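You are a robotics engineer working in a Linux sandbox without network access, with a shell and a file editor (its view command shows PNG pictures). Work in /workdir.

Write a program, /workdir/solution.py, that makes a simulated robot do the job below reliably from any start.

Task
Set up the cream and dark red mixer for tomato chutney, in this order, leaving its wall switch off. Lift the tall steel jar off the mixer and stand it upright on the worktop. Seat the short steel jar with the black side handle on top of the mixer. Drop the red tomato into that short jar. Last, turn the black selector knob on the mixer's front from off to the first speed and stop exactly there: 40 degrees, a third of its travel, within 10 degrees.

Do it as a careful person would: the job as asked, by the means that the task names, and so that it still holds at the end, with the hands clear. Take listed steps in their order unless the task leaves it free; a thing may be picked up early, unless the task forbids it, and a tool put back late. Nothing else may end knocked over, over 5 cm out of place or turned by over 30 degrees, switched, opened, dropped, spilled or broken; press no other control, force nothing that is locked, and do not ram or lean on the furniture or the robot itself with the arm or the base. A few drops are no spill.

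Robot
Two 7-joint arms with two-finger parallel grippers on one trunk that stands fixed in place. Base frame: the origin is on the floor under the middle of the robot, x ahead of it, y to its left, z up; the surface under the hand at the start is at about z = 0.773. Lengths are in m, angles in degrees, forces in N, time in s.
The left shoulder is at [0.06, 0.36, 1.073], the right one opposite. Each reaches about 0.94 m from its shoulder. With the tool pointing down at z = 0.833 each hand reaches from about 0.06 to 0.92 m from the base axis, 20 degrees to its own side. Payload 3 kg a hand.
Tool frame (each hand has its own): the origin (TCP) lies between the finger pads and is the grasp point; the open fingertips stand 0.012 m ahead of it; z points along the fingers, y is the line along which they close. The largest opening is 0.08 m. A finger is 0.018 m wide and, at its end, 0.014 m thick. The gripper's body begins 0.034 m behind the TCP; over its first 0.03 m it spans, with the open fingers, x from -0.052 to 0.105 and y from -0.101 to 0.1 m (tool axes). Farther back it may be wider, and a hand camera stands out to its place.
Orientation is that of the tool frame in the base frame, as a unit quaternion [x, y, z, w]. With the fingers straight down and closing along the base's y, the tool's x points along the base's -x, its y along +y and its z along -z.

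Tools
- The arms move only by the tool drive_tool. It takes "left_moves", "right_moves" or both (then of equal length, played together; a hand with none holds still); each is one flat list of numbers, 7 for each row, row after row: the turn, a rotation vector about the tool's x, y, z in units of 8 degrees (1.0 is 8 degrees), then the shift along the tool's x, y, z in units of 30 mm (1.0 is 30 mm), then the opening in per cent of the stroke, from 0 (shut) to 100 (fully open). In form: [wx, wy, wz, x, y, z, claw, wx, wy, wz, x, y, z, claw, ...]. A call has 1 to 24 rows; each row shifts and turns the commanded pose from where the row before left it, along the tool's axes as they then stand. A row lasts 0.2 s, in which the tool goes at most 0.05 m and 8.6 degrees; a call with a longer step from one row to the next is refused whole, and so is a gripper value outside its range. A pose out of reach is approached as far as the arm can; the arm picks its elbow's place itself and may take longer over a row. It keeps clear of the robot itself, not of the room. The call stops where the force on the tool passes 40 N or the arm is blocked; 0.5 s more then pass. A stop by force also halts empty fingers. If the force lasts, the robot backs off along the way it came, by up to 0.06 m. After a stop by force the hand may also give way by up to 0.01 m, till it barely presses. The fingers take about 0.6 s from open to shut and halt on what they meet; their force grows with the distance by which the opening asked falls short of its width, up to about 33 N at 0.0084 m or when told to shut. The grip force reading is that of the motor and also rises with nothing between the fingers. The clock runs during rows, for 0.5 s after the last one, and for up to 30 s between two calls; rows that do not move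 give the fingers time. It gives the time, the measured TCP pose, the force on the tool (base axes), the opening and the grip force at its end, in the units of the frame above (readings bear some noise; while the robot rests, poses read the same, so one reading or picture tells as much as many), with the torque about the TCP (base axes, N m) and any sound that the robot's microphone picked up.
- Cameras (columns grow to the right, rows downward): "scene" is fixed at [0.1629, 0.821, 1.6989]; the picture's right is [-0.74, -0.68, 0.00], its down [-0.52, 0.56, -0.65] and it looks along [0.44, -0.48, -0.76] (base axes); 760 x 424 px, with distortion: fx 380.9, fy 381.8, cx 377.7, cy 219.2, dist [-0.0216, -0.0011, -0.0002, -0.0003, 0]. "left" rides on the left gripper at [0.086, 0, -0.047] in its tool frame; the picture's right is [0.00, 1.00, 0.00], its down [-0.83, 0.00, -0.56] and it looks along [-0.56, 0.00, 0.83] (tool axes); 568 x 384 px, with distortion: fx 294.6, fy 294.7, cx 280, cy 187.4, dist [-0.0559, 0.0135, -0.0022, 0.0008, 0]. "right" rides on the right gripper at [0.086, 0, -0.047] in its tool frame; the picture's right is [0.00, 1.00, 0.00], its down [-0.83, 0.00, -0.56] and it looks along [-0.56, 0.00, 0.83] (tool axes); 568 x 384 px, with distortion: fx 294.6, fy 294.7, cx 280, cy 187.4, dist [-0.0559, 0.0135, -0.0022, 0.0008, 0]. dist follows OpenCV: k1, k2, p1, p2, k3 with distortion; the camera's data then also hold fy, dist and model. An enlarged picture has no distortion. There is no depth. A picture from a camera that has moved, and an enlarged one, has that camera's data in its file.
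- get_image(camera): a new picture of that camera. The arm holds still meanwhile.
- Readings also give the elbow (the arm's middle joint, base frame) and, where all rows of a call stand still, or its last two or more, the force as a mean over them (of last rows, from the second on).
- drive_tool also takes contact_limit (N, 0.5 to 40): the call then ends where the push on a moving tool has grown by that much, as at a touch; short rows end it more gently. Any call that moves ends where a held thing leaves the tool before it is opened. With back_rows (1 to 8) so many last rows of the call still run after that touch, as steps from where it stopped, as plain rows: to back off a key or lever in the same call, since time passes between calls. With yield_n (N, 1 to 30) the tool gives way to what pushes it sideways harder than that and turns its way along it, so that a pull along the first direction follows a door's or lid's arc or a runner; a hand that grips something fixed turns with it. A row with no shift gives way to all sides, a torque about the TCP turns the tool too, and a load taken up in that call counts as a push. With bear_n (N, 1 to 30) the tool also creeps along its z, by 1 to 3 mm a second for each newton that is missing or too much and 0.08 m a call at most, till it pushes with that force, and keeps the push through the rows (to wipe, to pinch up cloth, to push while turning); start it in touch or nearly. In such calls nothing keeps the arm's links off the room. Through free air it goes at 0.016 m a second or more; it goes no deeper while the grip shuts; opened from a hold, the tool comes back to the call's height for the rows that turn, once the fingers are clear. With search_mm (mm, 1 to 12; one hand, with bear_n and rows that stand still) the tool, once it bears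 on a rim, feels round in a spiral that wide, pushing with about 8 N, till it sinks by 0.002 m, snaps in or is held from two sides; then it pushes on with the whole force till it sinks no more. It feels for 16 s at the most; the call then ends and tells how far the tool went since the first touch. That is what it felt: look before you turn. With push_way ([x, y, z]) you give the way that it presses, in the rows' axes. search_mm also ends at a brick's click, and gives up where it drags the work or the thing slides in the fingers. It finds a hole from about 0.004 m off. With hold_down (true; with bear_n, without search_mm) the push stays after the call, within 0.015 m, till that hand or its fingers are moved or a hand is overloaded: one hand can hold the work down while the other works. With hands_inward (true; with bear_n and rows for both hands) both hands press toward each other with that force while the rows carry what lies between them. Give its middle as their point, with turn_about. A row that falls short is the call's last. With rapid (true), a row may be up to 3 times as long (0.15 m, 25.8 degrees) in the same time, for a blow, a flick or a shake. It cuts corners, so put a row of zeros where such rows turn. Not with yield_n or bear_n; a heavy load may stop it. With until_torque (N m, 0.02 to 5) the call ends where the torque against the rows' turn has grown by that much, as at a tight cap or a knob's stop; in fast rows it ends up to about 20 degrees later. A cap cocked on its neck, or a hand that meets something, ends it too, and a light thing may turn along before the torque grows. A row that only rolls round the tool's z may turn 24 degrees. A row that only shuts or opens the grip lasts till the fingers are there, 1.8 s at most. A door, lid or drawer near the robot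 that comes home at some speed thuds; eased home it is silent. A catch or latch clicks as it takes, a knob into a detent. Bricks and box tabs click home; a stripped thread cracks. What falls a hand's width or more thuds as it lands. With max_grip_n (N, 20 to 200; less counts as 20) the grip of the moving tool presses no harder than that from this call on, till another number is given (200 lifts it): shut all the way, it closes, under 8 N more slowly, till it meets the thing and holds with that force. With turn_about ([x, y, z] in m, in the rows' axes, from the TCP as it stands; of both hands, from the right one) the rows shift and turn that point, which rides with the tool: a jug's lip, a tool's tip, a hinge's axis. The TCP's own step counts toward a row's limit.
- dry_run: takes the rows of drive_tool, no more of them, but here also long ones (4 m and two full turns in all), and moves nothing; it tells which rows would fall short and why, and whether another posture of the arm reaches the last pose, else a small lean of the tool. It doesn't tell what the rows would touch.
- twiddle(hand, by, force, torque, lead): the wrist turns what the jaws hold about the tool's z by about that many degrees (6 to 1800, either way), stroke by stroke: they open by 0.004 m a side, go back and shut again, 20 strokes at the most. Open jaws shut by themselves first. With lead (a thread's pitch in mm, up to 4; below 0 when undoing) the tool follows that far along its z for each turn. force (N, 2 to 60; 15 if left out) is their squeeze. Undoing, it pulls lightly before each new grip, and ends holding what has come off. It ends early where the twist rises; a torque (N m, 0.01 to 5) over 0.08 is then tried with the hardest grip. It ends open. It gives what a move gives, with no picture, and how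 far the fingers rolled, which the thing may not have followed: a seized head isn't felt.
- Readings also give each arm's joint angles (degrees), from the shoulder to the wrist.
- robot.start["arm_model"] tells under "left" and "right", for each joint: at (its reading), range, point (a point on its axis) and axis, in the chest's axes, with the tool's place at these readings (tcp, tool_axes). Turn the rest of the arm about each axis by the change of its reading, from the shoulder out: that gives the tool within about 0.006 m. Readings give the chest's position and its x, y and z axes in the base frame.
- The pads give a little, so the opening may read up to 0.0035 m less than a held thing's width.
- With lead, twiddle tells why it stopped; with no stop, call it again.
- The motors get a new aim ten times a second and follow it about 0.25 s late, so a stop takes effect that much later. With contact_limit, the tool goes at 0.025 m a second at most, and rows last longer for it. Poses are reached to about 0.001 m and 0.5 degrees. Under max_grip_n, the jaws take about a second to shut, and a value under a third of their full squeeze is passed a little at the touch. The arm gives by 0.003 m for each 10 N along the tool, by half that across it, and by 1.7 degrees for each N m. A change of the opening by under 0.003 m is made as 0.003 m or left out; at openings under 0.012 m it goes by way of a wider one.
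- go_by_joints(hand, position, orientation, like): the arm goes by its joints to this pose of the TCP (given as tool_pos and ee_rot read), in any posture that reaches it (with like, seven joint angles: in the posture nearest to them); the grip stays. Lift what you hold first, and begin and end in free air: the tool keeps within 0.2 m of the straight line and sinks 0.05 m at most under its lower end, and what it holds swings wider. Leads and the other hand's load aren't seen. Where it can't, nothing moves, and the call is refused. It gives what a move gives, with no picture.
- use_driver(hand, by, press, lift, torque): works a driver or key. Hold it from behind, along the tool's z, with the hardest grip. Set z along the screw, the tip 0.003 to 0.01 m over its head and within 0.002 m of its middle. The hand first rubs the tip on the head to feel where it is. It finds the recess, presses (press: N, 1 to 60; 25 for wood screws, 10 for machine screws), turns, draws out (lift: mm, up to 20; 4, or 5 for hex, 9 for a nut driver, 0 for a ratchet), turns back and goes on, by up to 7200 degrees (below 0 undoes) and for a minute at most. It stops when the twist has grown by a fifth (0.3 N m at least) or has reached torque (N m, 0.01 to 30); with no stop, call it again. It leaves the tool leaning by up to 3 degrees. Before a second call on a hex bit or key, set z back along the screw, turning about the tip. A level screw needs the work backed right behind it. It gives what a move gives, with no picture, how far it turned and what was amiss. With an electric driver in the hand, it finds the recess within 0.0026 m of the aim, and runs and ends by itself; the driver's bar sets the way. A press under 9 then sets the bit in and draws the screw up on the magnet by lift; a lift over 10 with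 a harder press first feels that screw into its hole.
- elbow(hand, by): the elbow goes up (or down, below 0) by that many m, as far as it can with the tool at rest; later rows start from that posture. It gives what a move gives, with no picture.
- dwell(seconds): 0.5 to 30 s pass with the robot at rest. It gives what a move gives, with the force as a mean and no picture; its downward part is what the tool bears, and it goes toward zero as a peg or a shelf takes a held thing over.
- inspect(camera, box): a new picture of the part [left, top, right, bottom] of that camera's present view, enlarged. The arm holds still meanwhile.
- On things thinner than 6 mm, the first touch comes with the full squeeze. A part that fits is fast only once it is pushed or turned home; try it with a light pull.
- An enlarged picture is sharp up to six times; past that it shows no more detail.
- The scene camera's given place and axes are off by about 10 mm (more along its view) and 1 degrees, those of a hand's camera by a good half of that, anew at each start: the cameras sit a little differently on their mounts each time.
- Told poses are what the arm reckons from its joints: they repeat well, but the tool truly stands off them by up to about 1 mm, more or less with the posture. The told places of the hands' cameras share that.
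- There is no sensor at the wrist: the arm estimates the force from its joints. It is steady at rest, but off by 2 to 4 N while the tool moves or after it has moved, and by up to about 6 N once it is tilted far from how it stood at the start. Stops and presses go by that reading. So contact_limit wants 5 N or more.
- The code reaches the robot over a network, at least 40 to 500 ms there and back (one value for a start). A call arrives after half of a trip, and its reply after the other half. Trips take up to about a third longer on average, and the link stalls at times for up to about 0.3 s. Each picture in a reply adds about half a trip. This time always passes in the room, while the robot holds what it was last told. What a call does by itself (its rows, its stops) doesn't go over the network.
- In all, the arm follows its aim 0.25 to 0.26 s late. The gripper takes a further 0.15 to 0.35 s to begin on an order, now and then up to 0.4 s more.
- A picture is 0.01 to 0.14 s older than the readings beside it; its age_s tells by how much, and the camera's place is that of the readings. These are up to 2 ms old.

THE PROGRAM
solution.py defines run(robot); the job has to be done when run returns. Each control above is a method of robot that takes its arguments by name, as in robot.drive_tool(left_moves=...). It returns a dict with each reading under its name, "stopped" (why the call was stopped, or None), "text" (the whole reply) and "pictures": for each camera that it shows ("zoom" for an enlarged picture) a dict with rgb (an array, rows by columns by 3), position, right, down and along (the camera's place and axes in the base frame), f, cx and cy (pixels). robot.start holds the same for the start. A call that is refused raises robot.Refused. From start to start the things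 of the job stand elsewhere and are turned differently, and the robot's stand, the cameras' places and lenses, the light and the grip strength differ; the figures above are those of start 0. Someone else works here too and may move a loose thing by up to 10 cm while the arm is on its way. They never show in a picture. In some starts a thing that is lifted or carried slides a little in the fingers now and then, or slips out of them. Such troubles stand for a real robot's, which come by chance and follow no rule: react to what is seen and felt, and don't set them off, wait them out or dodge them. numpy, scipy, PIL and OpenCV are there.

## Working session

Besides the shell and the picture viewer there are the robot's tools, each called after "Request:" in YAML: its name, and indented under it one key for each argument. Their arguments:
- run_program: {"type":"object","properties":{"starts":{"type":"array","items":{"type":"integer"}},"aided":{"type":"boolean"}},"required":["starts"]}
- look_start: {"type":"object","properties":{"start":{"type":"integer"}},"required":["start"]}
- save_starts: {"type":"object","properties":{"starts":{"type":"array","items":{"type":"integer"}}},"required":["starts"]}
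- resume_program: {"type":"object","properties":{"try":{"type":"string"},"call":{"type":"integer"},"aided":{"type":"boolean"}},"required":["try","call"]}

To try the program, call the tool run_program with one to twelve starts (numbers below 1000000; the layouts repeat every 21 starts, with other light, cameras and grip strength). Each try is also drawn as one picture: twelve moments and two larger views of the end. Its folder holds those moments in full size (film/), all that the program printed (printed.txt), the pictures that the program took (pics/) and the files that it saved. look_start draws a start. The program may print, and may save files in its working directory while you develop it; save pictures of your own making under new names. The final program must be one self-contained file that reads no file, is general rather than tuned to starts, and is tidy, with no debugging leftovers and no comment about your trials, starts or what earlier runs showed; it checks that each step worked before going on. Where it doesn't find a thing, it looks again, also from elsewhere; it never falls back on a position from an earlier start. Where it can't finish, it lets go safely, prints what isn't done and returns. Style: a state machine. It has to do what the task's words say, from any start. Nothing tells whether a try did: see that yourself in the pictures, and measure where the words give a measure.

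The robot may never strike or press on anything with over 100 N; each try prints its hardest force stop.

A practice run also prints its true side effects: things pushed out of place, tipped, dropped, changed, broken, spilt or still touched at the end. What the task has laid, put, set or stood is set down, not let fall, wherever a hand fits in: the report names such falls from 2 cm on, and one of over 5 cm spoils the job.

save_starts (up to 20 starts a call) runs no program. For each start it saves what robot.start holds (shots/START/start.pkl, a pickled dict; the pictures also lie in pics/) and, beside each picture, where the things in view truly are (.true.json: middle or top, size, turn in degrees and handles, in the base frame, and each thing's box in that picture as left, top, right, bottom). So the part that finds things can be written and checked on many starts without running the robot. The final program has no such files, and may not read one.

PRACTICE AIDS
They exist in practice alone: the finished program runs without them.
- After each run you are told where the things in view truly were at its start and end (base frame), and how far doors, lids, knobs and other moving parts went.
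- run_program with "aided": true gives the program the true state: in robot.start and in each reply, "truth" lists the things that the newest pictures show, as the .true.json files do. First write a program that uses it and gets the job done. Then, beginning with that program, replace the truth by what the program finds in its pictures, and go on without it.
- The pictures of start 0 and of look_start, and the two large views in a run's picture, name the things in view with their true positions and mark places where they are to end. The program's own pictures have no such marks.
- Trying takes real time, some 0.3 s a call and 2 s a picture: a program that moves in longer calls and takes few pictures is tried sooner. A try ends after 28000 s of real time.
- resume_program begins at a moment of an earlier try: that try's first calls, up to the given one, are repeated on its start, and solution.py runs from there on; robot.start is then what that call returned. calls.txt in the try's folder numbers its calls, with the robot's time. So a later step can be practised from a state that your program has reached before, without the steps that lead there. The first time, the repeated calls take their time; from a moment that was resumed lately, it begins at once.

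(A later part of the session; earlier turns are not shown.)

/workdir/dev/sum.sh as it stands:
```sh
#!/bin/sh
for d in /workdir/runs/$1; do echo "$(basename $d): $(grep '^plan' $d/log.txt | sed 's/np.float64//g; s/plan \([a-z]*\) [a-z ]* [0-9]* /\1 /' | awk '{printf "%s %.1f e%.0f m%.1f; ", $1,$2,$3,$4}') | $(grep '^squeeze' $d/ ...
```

Request:
run_program:
  starts: [9,10,11,12,13,14,16,17]
  aided: true

```text
start 9: the program ran to its end; ended at 324 s after 161 calls; force stops 0; side effects: none; picture: runs/033_start9/film.png
truly, at the start (base frame, m): tall mixer jar middle [0.86, 0.08, 1.029], turned 5.0 degrees; main worktop top [0.563, 0.856, 0.783], turned 5.0 degrees; small mixer jar middle [0.581, 0.22, 0.836], turned 135.0 degrees; mixer jar seat top [0.836, 0.078, 0.943], turned 5.0 degrees; ripe tomato middle [0.398, 0.306, 0.801], turned 40.0 degrees; mixer speed knob middle [0.725, 0.067, 0.851], turned to 0.0 degrees (shut 0.0, open 120.0); tall mixer jar lid middle [0.836, 0.078, 1.135], turned 5.0 degrees; puri press lid middle [0.61, 0.532, 0.907], turned to 110.0 degrees (shut 0.0, open 110.0); pressure cooker lid middle [0.612, -0.291, 1.079], turned 155.0 degrees
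truly, at the end (base frame, m): tall mixer jar middle [0.407, 0.144, 0.869], turned 21.0 degrees; main worktop top [0.563, 0.856, 0.783], turned 5.0 degrees; small mixer jar middle [0.85, 0.092, 0.996], turned 45.0 degrees; ripe tomato middle [0.852, 0.067, 0.996], turned 42.0 degrees; mixer speed knob middle [0.725, 0.067, 0.851], turned to 40.0 degrees (shut 0.0, open 120.0); mixer grinder middle [0.836, 0.078, 0.874], turned -85.0 degrees; mixer grinder plug middle [1.006, -0.047, 0.958], turned -85.0 degrees; pressure cooker lid middle [0.612, -0.291, 1.079], turned 155.0 degrees; tall mixer jar lid middle [0.384, 0.135, 0.975], turned 21.0 degrees; peppercorn cup middle [0.77, 0.252, 0.821], turned 11.0 degrees; pressure cooker middle [0.623, -0.296, 0.981], turned 155.0 degrees; mixer wall switch middle [1.007, -0.128, 0.963], turned to -11.0 degrees (shut -11.0, open 11.0); mixer grinder cord middle [0.983, -0.005, 0.819]; brass pestle middle [0.699, 0.366, 0.871], turned 5.0 degrees
truly, parts that move: mixer speed knob turns from 0 (shut) to 120 (open) degrees: 0 at the start, 0 to 40 on the way, 40 at the end; puri press lid turns from 0 (shut) to 110 (open) degrees: 110 at the start, 110 to 110 on the way, 110 at the end; large burner knob turns from 0 (shut) to 160 (open) degrees: 0 at the start, 0 to 0 on the way, 0 at the end; mixer wall switch turns from -11 (shut) to 11 (open) degrees: -11 at the start, -11 to -11 on the way, -11 at the end; top ladle drawer slides from 0 (shut) to 430 (open) mm: 0 at the start, 0 to 0 on the way, 0 at the end; mixer coupler turns from 0 (shut) to 360 (open) degrees: 0 at the start, 0 to 0 on the way, 0 at the end; coconut scraper crank turns from 0 (shut) to 360 (open) degrees: -0.4 at the start, -0.4 to -0.4 on the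 way, -0.4 at the end

start 10: the program ran to its end; ended at 542 s after 288 calls; force stops 0; side effects: none; picture: runs/033_start10/film.png
truly, at the start (base frame, m): tall mixer jar middle [0.812, -0.318, 1.013], turned -3.0 degrees; main worktop top [0.636, 0.493, 0.768], turned -3.0 degrees; small mixer jar middle [0.358, -0.208, 0.82], turned -91.0 degrees; mixer jar seat top [0.788, -0.317, 0.928], turned -3.0 degrees; ripe tomato middle [0.492, -0.09, 0.786], turned 86.0 degrees; mixer speed knob middle [0.676, -0.31, 0.836], turned to 0.0 degrees (shut 0.0, open 120.0); tall mixer jar lid middle [0.788, -0.317, 1.119], turned -3.0 degrees; pressure cooker lid middle [0.511, -0.648, 1.063], turned 147.0 degrees; kadhi ladle middle [0.937, 0.115, 1.242], turned -93.0 degrees; flour sieve middle [0.943, 0.232, 1.298], turned -93.0 degrees; puri press lid middle [0.633, 0.166, 0.892], turned to 110.0 degrees (shut 0.0, open 110.0); pressure cooker middle [0.521, -0.654, 0.965], turned 147.0 degrees; bhaji masher middle [0.948, 0.349, 1.251], turned -93.0 degrees; mixer grinder middle [0.788, -0.317, 0.859], turned -93.0 degrees; brass pestle middle [0.696, -0.011, 0.855], turned -3.0 degrees
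truly, at the end (base frame, m): tall mixer jar middle [0.381, 0.041, 0.853], turned 45.0 degrees; main worktop top [0.636, 0.493, 0.768], turned -3.0 degrees; small mixer jar middle [0.801, -0.336, 0.98], turned -57.0 degrees; mixer jar seat top [0.788, -0.317, 0.928], turned -3.0 degrees; ripe tomato middle [0.808, -0.311, 0.98], turned 63.0 degrees; mixer speed knob middle [0.676, -0.31, 0.836], turned to 0.0 degrees (shut 0.0, open 120.0); mixer grinder middle [0.788, -0.317, 0.859], turned -93.0 degrees; peppercorn cup middle [0.749, -0.134, 0.806], turned 2.0 degrees; brass pestle middle [0.696, -0.011, 0.855], turned -3.0 degrees; mixer grinder plug middle [0.937, -0.466, 0.943], turned -93.0 degrees; pressure cooker lid middle [0.511, -0.648, 1.063], turned 147.0 degrees; mixer wall switch middle [0.927, -0.546, 0.947], turned to -11.0 degrees (shut -11.0, open 11.0); brass mortar middle [0.588, 0.025, 0.811], turned -3.0 degrees; pressure cooker middle [0.521, -0.654, 0.965], turned 147.0 degrees; mixer grinder cord middle [0.921, -0.421, 0.804]; tall mixer jar lid middle [0.364, 0.024, 0.959], turned 45.0 degrees
truly, parts that move: mixer speed knob turns from 0 (shut) to 120 (open) degrees: 0 at the start, 0 to 0 on the way, 0 at the end; puri press lid turns from 0 (shut) to 110 (open) degrees: 110 at the start, 110 to 110 on the way, 110 at the end; mixer wall switch turns from -11 (shut) to 11 (open) degrees: -11 at the start, -11 to -11 on the way, -11 at the end; coconut scraper crank turns from 0 (shut) to 360 (open) degrees: -0.4 at the start, -0.4 to -0.4 on the way, -0.4 at the end; mixer coupler turns from 0 (shut) to 360 (open) degrees: -0 at the start, -0 to -0 on the way, -0 at the end
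Setback in turn_knob: the knob stands at 22 degrees
Setback in turn_knob: the knob stands at -0 degrees
Setback in turn_knob: the knob stands at 31 degrees
Setback in turn_knob: the knob stands at 0 degrees
Setback in turn_knob: the knob stands at 25 degrees
Setback in turn_knob: the knob stands at -0 degrees
Not done: turn the knob to the first speed

start 11: the program ran to its end; ended at 675 s after 381 calls; force stops 0; side effects: ripe tomato broken; picture: runs/033_start11/film.png
truly, at the start (base frame, m): tall mixer jar middle [0.908, -0.376, 1.012], turned 2.0 degrees; main worktop top [0.653, 0.414, 0.767], turned 2.0 degrees; small mixer jar middle [0.539, -0.416, 0.82], turned 129.0 degrees; mixer jar seat top [0.884, -0.377, 0.927], turned 2.0 degrees; ripe tomato middle [0.386, -0.273, 0.785], turned 144.0 degrees; mixer speed knob middle [0.772, -0.382, 0.835], turned to 0.0 degrees (shut 0.0, open 120.0); puri press lid middle [0.683, 0.088, 0.891], turned to 110.0 degrees (shut 0.0, open 110.0); kadhi ladle middle [0.99, 0.067, 1.242], turned -88.0 degrees; flour sieve middle [0.984, 0.184, 1.297], turned -88.0 degrees; brass mortar middle [0.651, -0.056, 0.81], turned 2.0 degrees; brass pestle middle [0.762, -0.082, 0.854], turned 2.0 degrees
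truly, at the end (base frame, m): tall mixer jar middle [0.537, -0.154, 0.852], turned -17.0 degrees; main worktop top [0.653, 0.414, 0.767], turned 2.0 degrees; small mixer jar middle [0.865, -0.389, 0.98], turned -146.0 degrees; mixer jar seat top [0.884, -0.377, 0.927], turned 2.0 degrees; mixer speed knob middle [0.773, -0.382, 0.835], turned to 40.6 degrees (shut 0.0, open 120.0); mixer grinder middle [0.884, -0.377, 0.858], turned -88.0 degrees; mixer grinder plug middle [1.047, -0.511, 0.942], turned -88.0 degrees; peppercorn cup middle [0.828, -0.199, 0.805], turned 8.0 degrees; tall mixer jar lid middle [0.513, -0.147, 0.958], turned -17.0 degrees; pressure cooker lid middle [0.641, -0.733, 1.062], turned 152.0 degrees; mixer wall switch middle [1.044, -0.591, 0.946], turned to -11.0 degrees (shut -11.0, open 11.0); pressure cooker middle [0.652, -0.739, 0.964], turned 152.0 degrees; brass pestle middle [0.762, -0.082, 0.854], turned 2.0 degrees; mixer grinder cord middle [1.027, -0.468, 0.803]
truly, parts that move: mixer speed knob turns from 0 (shut) to 120 (open) degrees: 0 at the start, 0 to 40.6 on the way, 40.6 at the end; puri press lid turns from 0 (shut) to 110 (open) degrees: 110 at the start, 110 to 110 on the way, 110 at the end; mixer wall switch turns from -11 (shut) to 11 (open) degrees: -11 at the start, -11 to -11 on the way, -11 at the end; coconut scraper crank turns from 0 (shut) to 360 (open) degrees: -0.4 at the start, -0.4 to -0.4 on the way, -0.4 at the end; top ladle drawer slides from 0 (shut) to 430 (open) mm: 76 at the start, 76 to 76 on the way, 76 at the end; mixer coupler turns from 0 (shut) to 360 (open) degrees: -0 at the start, -0 to -0 on the way, -0 at the end
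Setback in seat_short_jar: the short jar does not go into its seat
Setback in take_short_jar: the short jar is no longer where it was
Setback in take_tomato: the load was lost

start 12: the program ran to its end; ended at 388 s after 188 calls; force stops 0; side effects: none; picture: runs/033_start12/film.png
truly, at the start (base frame, m): tall mixer jar middle [0.919, -0.123, 1.022], turned 4.0 degrees; main worktop top [0.644, 0.661, 0.777], turned 4.0 degrees; small mixer jar middle [0.517, 0.0, 0.829], turned -146.0 degrees; mixer jar seat top [0.894, -0.125, 0.937], turned 4.0 degrees; ripe tomato middle [0.472, -0.138, 0.795], turned 94.0 degrees; mixer speed knob middle [0.783, -0.132, 0.845], turned to 0.0 degrees (shut 0.0, open 120.0); tall mixer jar lid middle [0.894, -0.125, 1.128], turned 4.0 degrees; puri press lid middle [0.682, 0.335, 0.901], turned to 110.0 degrees (shut 0.0, open 110.0); pressure cooker lid middle [0.66, -0.487, 1.072], turned 154.0 degrees; kadhi ladle middle [0.99, 0.322, 1.251], turned -86.0 degrees; pressure cooker middle [0.671, -0.492, 0.974], turned 154.0 degrees; flour sieve middle [0.981, 0.439, 1.307], turned -86.0 degrees; brass pestle middle [0.766, 0.168, 0.864], turned 4.0 degrees; brass mortar middle [0.654, 0.191, 0.82], turned 4.0 degrees; mixer grinder middle [0.894, -0.125, 0.868], turned -86.0 degrees
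truly, at the end (base frame, m): tall mixer jar middle [0.43, 0.178, 0.862], turned 44.0 degrees; main worktop top [0.644, 0.661, 0.777], turned 4.0 degrees; small mixer jar middle [0.871, -0.127, 0.989], turned -174.0 degrees; mixer jar seat top [0.894, -0.125, 0.937], turned 4.0 degrees; mixer speed knob middle [0.783, -0.132, 0.845], turned to 40.3 degrees (shut 0.0, open 120.0); mixer grinder middle [0.894, -0.125, 0.868], turned -86.0 degrees; peppercorn cup middle [0.834, 0.052, 0.815], turned 9.0 degrees; mixer grinder plug middle [1.061, -0.255, 0.952], turned -86.0 degrees; pressure cooker lid middle [0.66, -0.487, 1.072], turned 154.0 degrees; brass pestle middle [0.766, 0.168, 0.864], turned 4.0 degrees; pressure cooker middle [0.671, -0.492, 0.974], turned 154.0 degrees; mixer wall switch middle [1.06, -0.335, 0.956], turned to -11.0 degrees (shut -11.0, open 11.0); mixer grinder cord middle [1.04, -0.212, 0.813]; brass mortar middle [0.654, 0.191, 0.82], turned 4.0 degrees; tall mixer jar lid middle [0.412, 0.161, 0.968], turned 44.0 degrees
truly, parts that move: mixer speed knob turns from 0 (shut) to 120 (open) degrees: 0 at the start, 0 to 40.3 on the way, 40.3 at the end; puri press lid turns from 0 (shut) to 110 (open) degrees: 110 at the start, 110 to 110 on the way, 110 at the end; mixer wall switch turns from -11 (shut) to 11 (open) degrees: -11 at the start, -11 to -11 on the way, -11 at the end; mixer coupler turns from 0 (shut) to 360 (open) degrees: 0 at the start, 0 to 0 on the way, 0 at the end; top ladle drawer slides from 0 (shut) to 430 (open) mm: 0 at the start, 0 to 0 on the way, 0 at the end; coconut scraper crank turns from 0 (shut) to 360 (open) degrees: -0.4 at the start, -0.4 to -0.4 on the way, -0.4 at the end
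Setback in take_tomato: the tomato is no longer where it was

start 13: the program ran to its end; ended at 344 s after 168 calls; force stops 0; side effects: none; picture: runs/033_start13/film.png
truly, at the start (base frame, m): tall mixer jar middle [0.833, -0.376, 1.029], turned -1.0 degrees; main worktop top [0.628, 0.429, 0.783], turned -1.0 degrees; small mixer jar middle [0.512, -0.166, 0.836], turned 175.0 degrees; mixer jar seat top [0.808, -0.375, 0.943], turned -1.0 degrees; ripe tomato middle [0.439, -0.302, 0.801], turned 110.0 degrees; mixer speed knob middle [0.697, -0.373, 0.851], turned to 0.0 degrees (shut 0.0, open 120.0); puri press lid middle [0.637, 0.102, 0.907], turned to 110.0 degrees (shut 0.0, open 110.0); kadhi ladle middle [0.942, 0.061, 1.258], turned -91.0 degrees; brass pestle middle [0.706, -0.073, 0.871], turned -1.0 degrees; pressure cooker lid middle [0.543, -0.715, 1.079], turned 149.0 degrees; coconut scraper crank middle [0.904, 0.001, 0.923], turned to -0.4 degrees (shut 0.0, open 360.0); brass mortar middle [0.597, -0.04, 0.826], turned -1.0 degrees; peeled chikoo middle [0.72, 0.063, 0.807], turned -4.0 degrees; tall mixer jar lid middle [0.808, -0.375, 1.135], turned -1.0 degrees; small steel bowl middle [0.729, 0.068, 0.799], turned 86.0 degrees; pressure cooker middle [0.553, -0.722, 0.981], turned 149.0 degrees
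truly, at the end (base frame, m): tall mixer jar middle [0.425, -0.491, 0.869], turned -21.0 degrees; main worktop top [0.628, 0.429, 0.783], turned -1.0 degrees; small mixer jar middle [0.792, -0.357, 0.996], turned 133.0 degrees; mixer jar seat top [0.808, -0.375, 0.943], turned -1.0 degrees; ripe tomato middle [0.826, -0.368, 0.996], turned 152.0 degrees; mixer speed knob middle [0.697, -0.373, 0.851], turned to 40.1 degrees (shut 0.0, open 120.0); mixer grinder middle [0.808, -0.375, 0.874], turned -91.0 degrees; tall mixer jar lid middle [0.402, -0.482, 0.975], turned -21.0 degrees; peppercorn cup middle [0.764, -0.194, 0.821], turned 4.0 degrees; mixer grinder plug middle [0.963, -0.519, 0.958], turned -91.0 degrees; brass pestle middle [0.706, -0.073, 0.871], turned -1.0 degrees; mixer wall switch middle [0.955, -0.599, 0.963], turned to -11.0 degrees (shut -11.0, open 11.0); mixer grinder cord middle [0.945, -0.475, 0.819]; puri press lever middle [0.648, 0.404, 0.96], turned to 120.0 degrees (shut 0.0, open 120.0); brass mortar middle [0.597, -0.04, 0.826], turned -1.0 degrees
truly, parts that move: mixer speed knob turns from 0 (shut) to 120 (open) degrees: 0 at the start, 0 to 40.1 on the way, 40.1 at the end; puri press lid turns from 0 (shut) to 110 (open) degrees: 110 at the start, 110 to 110 on the way, 110 at the end; coconut scraper crank turns from 0 (shut) to 360 (open) degrees: -0.4 at the start, -0.4 to -0.4 on the way, -0.4 at the end; puri press lever turns from 0 (shut) to 120 (open) degrees: 120 at the start, 120 to 120 on the way, 120 at the end; mixer wall switch turns from -11 (shut) to 11 (open) degrees: -11 at the start, -11 to -11 on the way, -11 at the end; mixer coupler turns from 0 (shut) to 360 (open) degrees: 0 at the start, 0 to 0 on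 the way, 0 at the end

start 14: the program ran to its end; ended at 421 s after 213 calls; force stops 0; side effects: none; picture: runs/033_start14/film.png
truly, at the start (base frame, m): tall mixer jar middle [0.831, -0.167, 1.015], turned -4.0 degrees; main worktop top [0.669, 0.648, 0.769], turned -4.0 degrees; small mixer jar middle [0.552, -0.056, 0.822], turned 85.0 degrees; mixer jar seat top [0.806, -0.165, 0.929], turned -4.0 degrees; ripe tomato middle [0.391, 0.169, 0.787], turned 42.0 degrees; mixer speed knob middle [0.695, -0.156, 0.837], turned to 0.0 degrees (shut 0.0, open 120.0); tall mixer jar lid middle [0.806, -0.165, 1.121], turned -4.0 degrees; puri press lid middle [0.661, 0.321, 0.893], turned to 110.0 degrees (shut 0.0, open 110.0); kadhi ladle middle [0.963, 0.265, 1.244], turned -94.0 degrees; brass pestle middle [0.72, 0.143, 0.857], turned -4.0 degrees; brass mortar middle [0.612, 0.181, 0.812], turned -4.0 degrees; pressure cooker lid middle [0.524, -0.49, 1.065], turned 146.0 degrees; mixer grinder middle [0.806, -0.165, 0.86], turned -94.0 degrees; coconut scraper crank middle [0.921, 0.206, 0.909], turned to -0.4 degrees (shut 0.0, open 360.0); peeled chikoo middle [0.742, 0.278, 0.793], turned -7.0 degrees; flour sieve middle [0.971, 0.381, 1.299], turned -94.0 degrees
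truly, at the end (base frame, m): tall mixer jar middle [0.397, 0.021, 0.855], turned 30.0 degrees; main worktop top [0.669, 0.648, 0.769], turned -4.0 degrees; small mixer jar middle [0.824, -0.15, 0.982], turned 47.0 degrees; mixer jar seat top [0.806, -0.165, 0.929], turned -4.0 degrees; mixer speed knob middle [0.695, -0.156, 0.837], turned to 40.0 degrees (shut 0.0, open 120.0); mixer grinder middle [0.806, -0.165, 0.86], turned -94.0 degrees; peppercorn cup middle [0.771, 0.019, 0.807], turned 1.0 degrees; tall mixer jar lid middle [0.376, 0.009, 0.961], turned 30.0 degrees; mixer grinder plug middle [0.953, -0.316, 0.944], turned -94.0 degrees; pressure cooker lid middle [0.524, -0.49, 1.065], turned 146.0 degrees; brass pestle middle [0.72, 0.143, 0.857], turned -4.0 degrees; mixer wall switch middle [0.941, -0.396, 0.949], turned to -11.0 degrees (shut -11.0, open 11.0); pressure cooker middle [0.534, -0.497, 0.967], turned 146.0 degrees; mixer grinder cord middle [0.938, -0.271, 0.805]; brass mortar middle [0.612, 0.181, 0.812], turned -4.0 degrees
truly, parts that move: mixer speed knob turns from 0 (shut) to 120 (open) degrees: 0 at the start, 0 to 40 on the way, 40 at the end; puri press lid turns from 0 (shut) to 110 (open) degrees: 110 at the start, 110 to 110 on the way, 110 at the end; coconut scraper crank turns from 0 (shut) to 360 (open) degrees: -0.4 at the start, -0.4 to -0.4 on the way, -0.4 at the end; mixer wall switch turns from -11 (shut) to 11 (open) degrees: -11 at the start, -11 to -11 on the way, -11 at the end; mixer coupler turns from 0 (shut) to 360 (open) degrees: -0 at the start, -0 to -0 on the way, -0 at the end
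Setback in seat_short_jar: the short jar is not in the fingers

start 16: the program ran to its end; ended at 350 s after 189 calls; force stops 0; side effects: none; picture: runs/033_start16/film.png
truly, at the start (base frame, m): tall mixer jar middle [0.894, -0.362, 1.013], turned -1.0 degrees; main worktop top [0.685, 0.442, 0.767], turned -1.0 degrees; small mixer jar middle [0.639, -0.24, 0.82], turned -2.0 degrees; mixer jar seat top [0.87, -0.362, 0.927], turned -1.0 degrees; ripe tomato middle [0.425, -0.309, 0.785], turned 117.0 degrees; mixer speed knob middle [0.758, -0.36, 0.835], turned to 0.0 degrees (shut 0.0, open 120.0); puri press lid middle [0.696, 0.114, 0.891], turned to 110.0 degrees (shut 0.0, open 110.0); pressure cooker lid middle [0.607, -0.703, 1.063], turned 149.0 degrees; small mixer jar lid middle [0.479, 0.146, 0.788], turned -1.0 degrees; brass mortar middle [0.656, -0.028, 0.81], turned -1.0 degrees; pressure cooker middle [0.617, -0.71, 0.965], turned 149.0 degrees
truly, at the end (base frame, m): tall mixer jar middle [0.488, -0.48, 0.853], turned -17.0 degrees; main worktop top [0.685, 0.442, 0.767], turned -1.0 degrees; small mixer jar middle [0.894, -0.349, 0.98], turned 32.0 degrees; mixer jar seat top [0.87, -0.362, 0.927], turned -1.0 degrees; ripe tomato middle [0.887, -0.352, 0.986], turned 62.0 degrees; mixer speed knob middle [0.758, -0.36, 0.835], turned to 40.3 degrees (shut 0.0, open 120.0); mixer grinder middle [0.87, -0.362, 0.858], turned -91.0 degrees; tall mixer jar lid middle [0.465, -0.473, 0.959], turned -17.0 degrees; peppercorn cup middle [0.824, -0.181, 0.805], turned 4.0 degrees; mixer grinder plug middle [1.025, -0.505, 0.942], turned -91.0 degrees; pressure cooker lid middle [0.607, -0.703, 1.063],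 turned 149.0 degrees; mixer wall switch middle [1.018, -0.585, 0.947], turned to -11.0 degrees (shut -11.0, open 11.0); brass pestle middle [0.766, -0.06, 0.855], turned -1.0 degrees; pressure cooker middle [0.617, -0.71, 0.965], turned 149.0 degrees; mixer grinder cord middle [1.008, -0.461, 0.803]; brass mortar middle [0.656, -0.028, 0.81], turned -1.0 degrees
truly, parts that move: mixer speed knob turns from 0 (shut) to 120 (open) degrees: 0 at the start, 0 to 40.3 on the way, 40.3 at the end; puri press lid turns from 0 (shut) to 110 (open) degrees: 110 at the start, 110 to 110 on the way, 110 at the end; mixer wall switch turns from -11 (shut) to 11 (open) degrees: -11 at the start, -11 to -11 on the way, -11 at the end; coconut scraper crank turns from 0 (shut) to 360 (open) degrees: -0.4 at the start, -0.4 to -0.4 on the way, -0.4 at the end; top ladle drawer slides from 0 (shut) to 430 (open) mm: 0 at the start, 0 to 0 on the way, 0 at the end; mixer coupler turns from 0 (shut) to 360 (open) degrees: 0 at the start, 0 to 0 on the way, 0 at the end

start 17: the program ran to its end; ended at 460 s after 220 calls; force stops 0; side effects: ripe tomato broken; picture: runs/033_start17/film.png
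truly, at the start (base frame, m): tall mixer jar middle [0.873, -0.059, 1.029], turned 7.0 degrees; main worktop top [0.559, 0.711, 0.784], turned 7.0 degrees; small mixer jar middle [0.439, 0.075, 0.837], turned -15.0 degrees; ripe tomato middle [0.496, -0.208, 0.802], turned 49.0 degrees; mixer speed knob middle [0.738, -0.074, 0.852], turned to 0.0 degrees (shut 0.0, open 120.0); pressure cooker lid middle [0.633, -0.435, 1.08], turned 157.0 degrees; pressure cooker middle [0.644, -0.44, 0.981], turned 157.0 degrees; tall mixer jar lid middle [0.849, -0.062, 1.136], turned 7.0 degrees; puri press lid middle [0.614, 0.387, 0.908], turned to 110.0 degrees (shut 0.0, open 110.0); kadhi ladle middle [0.921, 0.39, 1.259], turned -83.0 degrees
truly, at the end (base frame, m): tall mixer jar middle [0.349, 0.216, 0.869], turned 50.0 degrees; main worktop top [0.559, 0.711, 0.784], turned 7.0 degrees; small mixer jar middle [0.85, -0.088, 0.997], turned -93.0 degrees; ripe tomato middle [0.871, -0.069, 0.998], turned -2.0 degrees; mixer speed knob middle [0.738, -0.074, 0.852], turned to 39.9 degrees (shut 0.0, open 120.0); mixer grinder middle [0.849, -0.062, 0.875], turned -83.0 degrees; peppercorn cup middle [0.78, 0.112, 0.822], turned 12.0 degrees; mixer grinder plug middle [1.022, -0.183, 0.959], turned -83.0 degrees; pressure cooker lid middle [0.633, -0.435, 1.08], turned 157.0 degrees; brass pestle middle [0.706, 0.224, 0.872], turned 7.0 degrees; mixer wall switch middle [1.025, -0.263, 0.963], turned to -11.0 degrees (shut -11.0, open 11.0); pressure cooker middle [0.644, -0.44, 0.981], turned 157.0 degrees; tall mixer jar lid middle [0.333, 0.197, 0.976], turned 50.0 degrees; mixer grinder cord middle [0.999, -0.141, 0.82]; brass mortar middle [0.593, 0.241,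 0.827], turned 7.0 degrees
truly, parts that move: mixer speed knob turns from 0 (shut) to 120 (open) degrees: 0 at the start, 0 to 39.9 on the way, 39.9 at the end; puri press lid turns from 0 (shut) to 110 (open) degrees: 110 at the start, 110 to 110 on the way, 110 at the end; mixer wall switch turns from -11 (shut) to 11 (open) degrees: -11 at the start, -11 to -11 on the way, -11 at the end; mixer coupler turns from 0 (shut) to 360 (open) degrees: 0 at the start, 0 to 0 on the way, 0 at the end; top ladle drawer slides from 0 (shut) to 430 (open) mm: 0 at the start, 0 to 0 on the way, 0 at the end; coconut scraper crank turns from 0 (shut) to 360 (open) degrees: -0.4 at the start, -0.4 to -0.4 on the way, -0.4 at the end; large burner knob turns from 0 (shut) to 160 (open) degrees: 0 at the start, 0 to 0 on the way, 0 at the end; middle ladle drawer slides from 0 (shut) to 430 (open) mm: 82.3 at the start, 82.3 to 82.3 on the way, 82.3 at the end
Setback in take_tomato: the load was lost
```

```bash
cd /workdir && dev/sum.sh '033*'
```

```text
033_start10: stand -1.0 e26 m3.0; seat -0.4 e17 m1.4; drop -0.4 e48 m0.4; turn -0.9 e9 m0.4; turn -0.5 e10 m1.0; turn -0.9 e9 m0.4; turn -0.4 e15 m1.0; turn -0.9 e9 m0.4; turn -0.5 e11 m1.0;  | 51.3>51.3/1.0 50.5>50.8/2.2 49.7>49.9/4.6  | tall 1.1 short 3.8 
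033_start11: stand -1.0 e35 m4.6; seat -0.2 e32 m2.5; seat -0.2 e32 m2.5; seat -0.2 e29 m2.1; drop -0.5 e14 m0.8; drop -0.5 e15 m0.8; turn -0.6 e11 m0.6;  | 50.5>50.5/1.1 49.7>49.9/1.1 48.9>49.6/1.9 48.1>43.5/17.0 46.5>46.4/1.1 45.7>46.1/2.0 44.9>45.2/3.6  | tall 1.1 short 29.2 short 29.9 short 28.5 short 31.2 short 29.5 short 26.6 short 26.7 short 26.6 short 25.9 short 8.0 
033_start12: stand -0.9 e14 m4.0; seat -0.5 e17 m2.1; drop -0.3 e31 m0.9; drop -0.3 e31 m0.9; turn -0.8 e6 m0.8;  | 51.3>50.2/3.1  | tall 1.6 short 1.9 
033_start13: stand -1.2 e7 m2.5; seat -0.1 e29 m2.4; drop -0.2 e35 m1.0; turn -0.8 e12 m0.4;  | 51.3>51.0/0.7 50.5>50.5/1.9 49.7>50.0/2.7 48.9>49.8/2.6 48.1>49.0/5.1  | tall 1.4 short 2.5 
033_start14: stand -1.0 e25 m2.9; seat -0.1 e31 m1.5; seat -0.1 e31 m1.5; drop -0.2 e37 m1.0; turn -0.5 e13 m0.6;  | 49.7>48.4/3.7  | tall 0.9 short -6.1 
033_start16: stand -1.1 e11 m2.7; seat -0.1 e33 m2.5; drop -0.3 e32 m0.9; turn -0.7 e17 m0.4;  | 51.3>51.1/1.7 50.5>50.8/1.7 49.7>50.4/2.6 48.9>49.7/3.0 48.1>49.0/4.3  | tall 0.2 short 18.1 short 12.1 short 2.7 
033_start17: stand -1.5 e15 m4.0; seat -0.9 e5 m2.2; drop -0.3 e30 m1.0; drop -0.3 e30 m1.0; turn -0.4 e19 m0.6;  | 50.5>50.4/1.1 49.7>49.6/1.2 48.9>49.2/1.8 48.1>43.6/17.7 46.5>45.2/3.5  | tall 2.4 short 3.6 
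033_start9: stand -1.4 e11 m4.4; seat -0.2 e29 m1.1; drop -0.3 e27 m0.9; turn -0.4 e19 m0.6;  | 54.5>54.9/1.0 53.7>54.2/1.7 52.9>52.8/0.6 52.1>53.2/3.3  | tall 1.8 short 3.3 
```

```bash
cd /workdir && wc -l src/*.py && cat src/h_job.py
```

```text
  194 src/a_base.py
  136 src/b_view.py
  108 src/c_mixer.py
  176 src/d_things.py
  117 src/e_room.py
  152 src/f_arm.py
  110 src/g_plan.py
  326 src/h_job.py
 1319 total


# ---------------------------------------------------------------- the job

STEPS = ("stand the tall jar on the worktop", "seat the short jar on the mixer",
         "drop the tomato into the short jar", "turn the knob to the first speed")
SURVEY_LANE = vectors([-0.39, -0.32, -0.40, -0.32, -0.40, -0.32], [-0.17, -0.12, -0.05, 0.03, 0.11, 0.19], 0.0)
MOST_ATTEMPTS = 14


class Job:
    """The state machine. Each state is a method that returns the next state, or None at the end."""

    def __init__(self, robot):
        self.robot = robot
        self.arm, self.other = Arm(robot, "right"), Arm(robot, "left")
        self.mixer = self.room = self.worktop = None
        self.tall_jar = self.short_jar = self.tomato = None
        self.done = [False] * len(STEPS)
        self.plan, self.loaded, self.knob = None, False, 0.0
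        self.attempts = self.crowded = 0

    def run(self):
        state = self.find_mixer
        while state:
            trace("STATE", state.__name__)
            try:
                state = state()
            except (Setback, self.robot.Refused) as setback:
                print("Setback in %s: %s" % (state.__name__, setback))
                trace("SETBACK", setback)
                self.attempts += 1
                self.crowded = self.crowded + 1 if isinstance(setback, Crowded) else 0
                state = self.recover if self.attempts < MOST_ATTEMPTS + 3 else None
        for step, done in zip(STEPS, self.done):
            if not done:
                print("Not done: " + step)

    # -- what the states share

    @property
    def seat(self):
        return self.mixer.raised(SEAT_HEIGHT)

    def on_mixer(self, thing):
        return thing is not None and self.mixer.local(thing.origin)[2] > 0.5 * SEAT_HEIGHT

    def things(self):
        return [(MIXER_SHAPE, self.mixer), (KNOB_SHAPE, self.mixer), (TALL_SHAPE, self.tall_jar),
                (SHORT_SHAPE, self.short_jar), (TOMATO_SHAPE, self.tomato)]

    def room_without(self, *shapes):
        return self.room.plus(*(posts(shape, pose) for shape, pose in self.things() if shape not in shapes))

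    def go(self, goal, arm=None):
        arm = arm or self.arm
        before = self.mixer.place([-0.3, 0.0, 0.0])
        detours = [Pose(before + 0.46 * UP, attitude(arm.bearing(before), 80.0, arm.side * roll)) for roll in (90.0, 0.0, 170.0)]
        arm.travel(goal, self.room_without(), goal.raised(0.15), *detours)

    def look_from(self, target, distance, dip, roll, skew=0.0):
        self.arm.set_jaws(STROKE)
        self.go(viewing_pose(target, distance, self.arm.bearing(target) + skew, dip, self.arm.side * roll))
        return self.arm.look()

    def begin(self, plan):
        self.go(plan.entry)
        self.plan = plan
        self.arm.set_jaws(plan.opening)

    def take_hold(self, least, most):
        self.arm.set_jaws(0.0)
        if not least <= self.arm.width <= most:
            raise Setback("the grip missed")

    def carry(self, *poses, pace=0.03):
        self.loaded = True
        self.arm.move(*poses, pace=pace)
        if not self.arm.holding:
            raise Setback("the load was lost")

    def set_down(self, pose, slack):
        """Lowers the load onto what bears it, and tells how far over `pose` that was."""
        if not self.arm.feel(pose.raised(-slack)):
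            raise Setback("the load met nothing to stand on")
        self.arm.move(self.arm.aim.raised(0.001))
        return self.arm.pose.origin[2] - pose.origin[2]

    def let_go(self, opening, rise):
        self.arm.set_jaws(opening)
        self.loaded = False
        self.arm.move(self.arm.aim.raised(0.03), pace=0.008)
        self.arm.move(self.arm.aim.raised(rise - 0.03))
        self.plan = None

    # -- states that look

    def find_mixer(self):
        """Looks for the mixer with both hands' cameras, from elsewhere at each attempt, and picks the nearer arm."""
        arms = self.arm, self.other
        for arm in arms if self.attempts else ():
            heading = arm.side * (25.0 * (self.attempts % 3) - 15.0)
            lookout = Pose(arm.chain.shoulder + 0.44 * level(heading) + 0.2 * UP, attitude(heading, 85.0))
            arm.swing(lookout, arm.chain.solve(lookout)[0])
        self.mixer = find_mixer([arm.look() for arm in arms])
        if self.mixer is None:
            raise Setback("the mixer was not seen")
        self.room, self.tall_jar = Room(self.mixer, np.full(GRID.shape[:2], 0.33)), self.seat
        self.arm, self.other = sorted(arms, key=lambda arm: -arm.side * self.mixer.origin[1])
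        return self.calibrate

    def calibrate(self):
        """Parks the other arm, then measures the mixer's pose and how the working arm's camera sits."""
        other = self.other
        self.go(Pose(other.chain.shoulder + [0.30, 0.08 * other.side, 0.22], attitude(15.0 * other.side, 85.0)), other)
        views, sightings = [], []
        for distance, dip, roll in ((0.41, 39.0, 0.0), (0.42, 55.0, 80.0), (0.45, 64.0, 160.0)):
            views.append(self.look_from(self.mixer.place([-0.03, 0.0, 0.18]), distance, dip, roll))
            sightings.append(sight_mixer(self.arm.enlarge(views[-1], self.mixer.place([-0.05, 0.0, 0.12]), 0.10), self.mixer))
        sightings, fingers = [s for s in sightings if s], sight_fingers(views, self.arm.pose)
        if len(sightings) < 2:
            raise Setback("the mixer was not seen clearly")
        for width in (30.0, 5.0, 1.0):
            self.mixer = fit_mixer(sightings, self.mixer, width, self.arm.mount, fingers)
        trace("mixer", self.mixer.origin, self.mixer.heading, len(sightings), len(fingers), self.arm.mount)
        return self.inspect_mixer

    def inspect_mixer(self):
        """Finds out what is on the mixer."""
        views = [self.look_from(self.seat.place([0.0, 0.0, 0.09]), 0.33, dip, 172.0) for dip in (86.0, 71.0)]
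        tall = find_ring(views, TALL_RIM, self.seat, (0.01, 0.01))
        seated = find_ring(views, SHORT_RIM, self.seat, (0.012, 0.012))
        self.done[1] = seated is not None and norm(seated - self.seat.origin) < 0.008
        self.done[2] = self.done[1] and tomato_in_jar(views[0], seated)
        short = upright(seated) if self.done[1] else None
        if tall is None and short is None:
            short = fit_standing_jar(views, self.seat.raised(0.012), 0.02, 0.01, 8.0)
        trace("on mixer", tall, self.done, short and (self.seat.local(short.origin), short.tilt))
        if tall is not None or self.on_mixer(self.tall_jar):
            self.tall_jar = None if tall is None else self.seat
        self.short_jar = short and short @ upright(np.zeros(3), find_handle(views, short.origin))
        return self.survey

    def survey(self):
        """Finds out what stands on the worktop, and picks the next step."""
        shift = 0.02 * level(120.0 * self.attempts) * (self.attempts > 0)
        views = [self.look_from(self.mixer.place(station + shift), 0.55, 90.0, 172.0) for station in SURVEY_LANE]
        front, reach = self.mixer @ upright([-0.32, 0.14, 0.0]), (0.24, 0.34)
        if not self.on_mixer(self.tall_jar):
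            foot = find_ring(views, TALL_RIM, front, reach)
            self.tall_jar = None if foot is None else upright(foot, self.tall_jar.heading if self.tall_jar else 0.0)
        self.done[0] = self.tall_jar is not None and not self.on_mixer(self.tall_jar)
        if not self.on_mixer(self.short_jar):
            foot = find_ring(views, SHORT_RIM, front, reach)
            self.short_jar = None if foot is None else upright(foot, find_handle(views, foot))
        middle = None if self.done[2] else find_tomato(views, self.mixer.origin[2])
        self.tomato = None if middle is None else upright(middle - TOMATO_MIDDLE * UP)
        heights, self.worktop = relief(views, self.mixer)
        known = [post for thing in self.things() for post in posts(*thing)]
        self.room = Room(self.mixer, clutter(heights, self.mixer, known))
        trace("survey", self.done, [None if p is None else (self.mixer.local(p.origin), p.heading) for p in (self.tall_jar, self.short_jar, self.tomato)])
        if self.crowded >= 2 and self.done[0]:
            self.crowded = 0
            return self.take_tall_jar
        states = ((self.tall_jar, self.take_tall_jar), (self.short_jar, self.take_short_jar),
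                  (self.tomato, self.take_tomato), (self.mixer, self.turn_knob))
        for done, step, (thing, state) in zip(self.done, STEPS, states):
            if not done and thing is None:
                raise Setback("nothing was found to " + step)
            if not done:
                return state
        return None

    # -- states that act

    def take_tall_jar(self):
        arm, seat = self.arm, self.seat.origin
        later = [knob_plans(arm, self.room.plus(posts(MIXER_SHAPE, self.mixer)), self.mixer, FIRST_SPEED)]
        if self.short_jar:
            later.append(short_jar_plans(arm, self.room_without(TALL_SHAPE, SHORT_SHAPE), self.short_jar, seat))
        if self.tomato:
            later.append(tomato_plans(arm, self.room_without(TALL_SHAPE, SHORT_SHAPE, TOMATO_SHAPE), self.tomato.place([0, 0, TOMATO_MIDDLE]), seat))
        room = self.room_without(TALL_SHAPE)
        inland = ndimage.distance_transform_edt(self.worktop, CELL) > 0.085
        spots = self.mixer.place(GRID[::2, ::2][(inland & (np.abs(GRID[..., 1]) < 0.33))[::2, ::2]])
        spots = spots[room.distance(spots + 0.1 * UP) > 0.085]
        self.begin(tall_jar_plans(arm, room, self.tall_jar, spots, later).best(STEPS[0]))
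        arm.creep(self.plan.grip)
        self.take_hold(0.015, 0.045)
        self.carry(self.plan.lift, pace=0.012)
        return self.stand_tall_jar

    def stand_tall_jar(self):
        plan = self.plan
        self.carry(plan.over)
        height = self.set_down(plan.place, 0.012)
        trace("tall jar down", height)
        if height > 0.018:
            raise Setback("something is under the tall jar")
        self.tall_jar = plan.place @ plan.grip.inverse() @ self.tall_jar
        self.let_go(plan.opening, 0.15)
        return self.inspect_mixer

    def take_short_jar(self):
        arm = self.arm
        self.begin(short_jar_plans(arm, self.room_without(SHORT_SHAPE), self.short_jar, self.seat.origin).best(STEPS[1]))
        plan = self.plan
        for hover in (0.12, 0.05):
            arm.creep(plan.grip.raised(hover))
            seen = fit_standing_jar([arm.look()], self.short_jar, 0.006)
            if seen is None or norm(seen.origin - self.short_jar.origin) > 0.015:
                raise Setback("the short jar is no longer where it was")
            plan.grip, self.short_jar = (pose.shifted(seen.origin - self.short_jar.origin) for pose in (plan.grip, self.short_jar))
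        arm.creep(plan.grip)
        self.take_hold(0.001, 0.012)
        self.carry(plan.grip.raised(0.03), pace=0.01)
        self.carry(plan.lift)
        return self.seat_short_jar

    def seat_short_jar(self):
        arm, plan = self.arm, self.plan
        held = plan.grip.inverse() @ self.short_jar
        self.carry(plan.over)

        def measure():
            jar = fit_held_jar(arm.look(), arm.pose, arm.pose @ held)
            if jar is None:
                raise Setback("the short jar is not in the fingers")
            trace("held", self.seat.local(jar.origin), jar.tilt, jar.heading, "moved", held.origin - arm.pose.local(jar.origin))
            return arm.pose.inverse() @ jar

        for nudge in [np.zeros(3)] * 2 + list(0.004 * level(np.array([0.0, 180.0, 90.0, 270.0]))):
            for hover in (0.045, 0.032):
                held = measure()
                seated = upright(self.seat.origin + nudge, (arm.pose @ held).heading)
                self.carry(seated.raised(hover) @ held.inverse(), pace=0.01)
            height = self.set_down(seated @ held.inverse(), 0.012)
            held = measure()
            trace("short jar down", height)
            if height < 0.01 and (arm.pose @ held).tilt < 6.0:
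                self.short_jar = seated
                self.let_go(0.024, 0.09)
                return self.inspect_mixer
            self.carry(arm.aim.raised(0.05 - height), pace=0.01)
        raise Setback("the short jar does not go into its seat")

    def take_tomato(self):
        arm, middle = self.arm, self.tomato.place([0, 0, TOMATO_MIDDLE])
        room = self.room_without(TOMATO_SHAPE, SHORT_SHAPE).plus(posts(HANDLE_SHAPE[1:], self.short_jar))
        self.begin(tomato_plans(arm, room, middle, self.short_jar.origin).best(STEPS[2]))
        plan = self.plan
        for hover in (0.10, 0.05):
            arm.creep(plan.grip.raised(hover))
            view = arm.look()
            seen = find_tomato([view], self.mixer.origin[2])
            if seen is None or norm(seen - middle) > 0.015:
                raise Setback("the tomato is no longer where it was")
            ray = unit(seen - view.at)
            shift = np.cross(ray, np.cross(seen - middle, ray))
            trace("tomato off by", seen - middle, shift)
            plan.grip, middle = plan.grip.shifted(shift), middle + shift
        arm.creep(plan.grip)
        for opening in np.arange(0.0545, 0.040, -0.0008):
            # Jaws that meet firm resistance, or start from a touch, press hard; so each try begins from open.
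            arm.set_jaws(plan.opening)
            arm.set_jaws(opening)
            trace("squeeze", opening, arm.width, arm.squeeze)
            if arm.squeeze > 3.0:
                break
        else:
            raise Setback("the grip missed")
        self.carry(plan.grip.raised(0.03), pace=0.01)
        self.carry(plan.lift)
        return self.drop_tomato

    def drop_tomato(self):
        arm, plan = self.arm, self.plan
        self.carry(plan.over)
        if arm.feel(plan.place) and norm(arm.pose.origin - plan.place.origin) > 0.012:
            raise Setback("the tomato met the jar's rim")
        self.tomato = None
        self.let_go(arm.opening + 0.009, 0.08)
        return self.inspect_mixer

    def turn_knob(self):
        arm = self.arm

        def read():
            angle = read_knob(arm.enlarge(arm.look(), self.mixer.place(KNOB_FACE), 0.03), self.mixer)
            trace("knob at", angle)
            if angle is None:
                raise Setback("the knob's mark was not seen")
            return angle

        self.begin(knob_plans(arm, self.room_without(KNOB_SHAPE), self.mixer, FIRST_SPEED - self.knob).best(STEPS[3]))
        plan = self.plan
        arm.creep(plan.near)
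        expected, self.knob = self.knob, read()
        if abs(self.knob - expected) < 5.0:
            arm.creep(plan.grip)
            self.take_hold(0.025, 0.045)
            arm.move(plan.turned, pace=0.005)
            arm.set_jaws(plan.opening)
            arm.move(plan.clear, pace=0.01)
            self.knob = read()
        if abs(self.knob - FIRST_SPEED) > 6.0:
            raise Setback("the knob stands at %.0f degrees" % self.knob)
        self.let_go(plan.opening, 0.2)
        self.done[3] = True
        return None

    def recover(self):
        """Puts back what the hand still holds, lets go, draws the hand clear and looks afresh."""
        arm, plan = self.arm, self.plan
        if plan and self.loaded and arm.holding:
            arm.move(arm.aim.raised(max(plan.lift.origin[2] - arm.aim.origin[2], 0.0)), plan.lift, plan.grip.raised(0.04), pace=0.02)
            arm.feel(plan.grip)
        if plan:
            self.let_go(plan.opening, max(plan.entry.origin[2] - arm.aim.origin[2], 0.08))
        if self.attempts >= MOST_ATTEMPTS:
            return None
        return self.inspect_mixer if arm.mount.any() else self.find_mixer


def run(robot):
    Job(robot).run()
```

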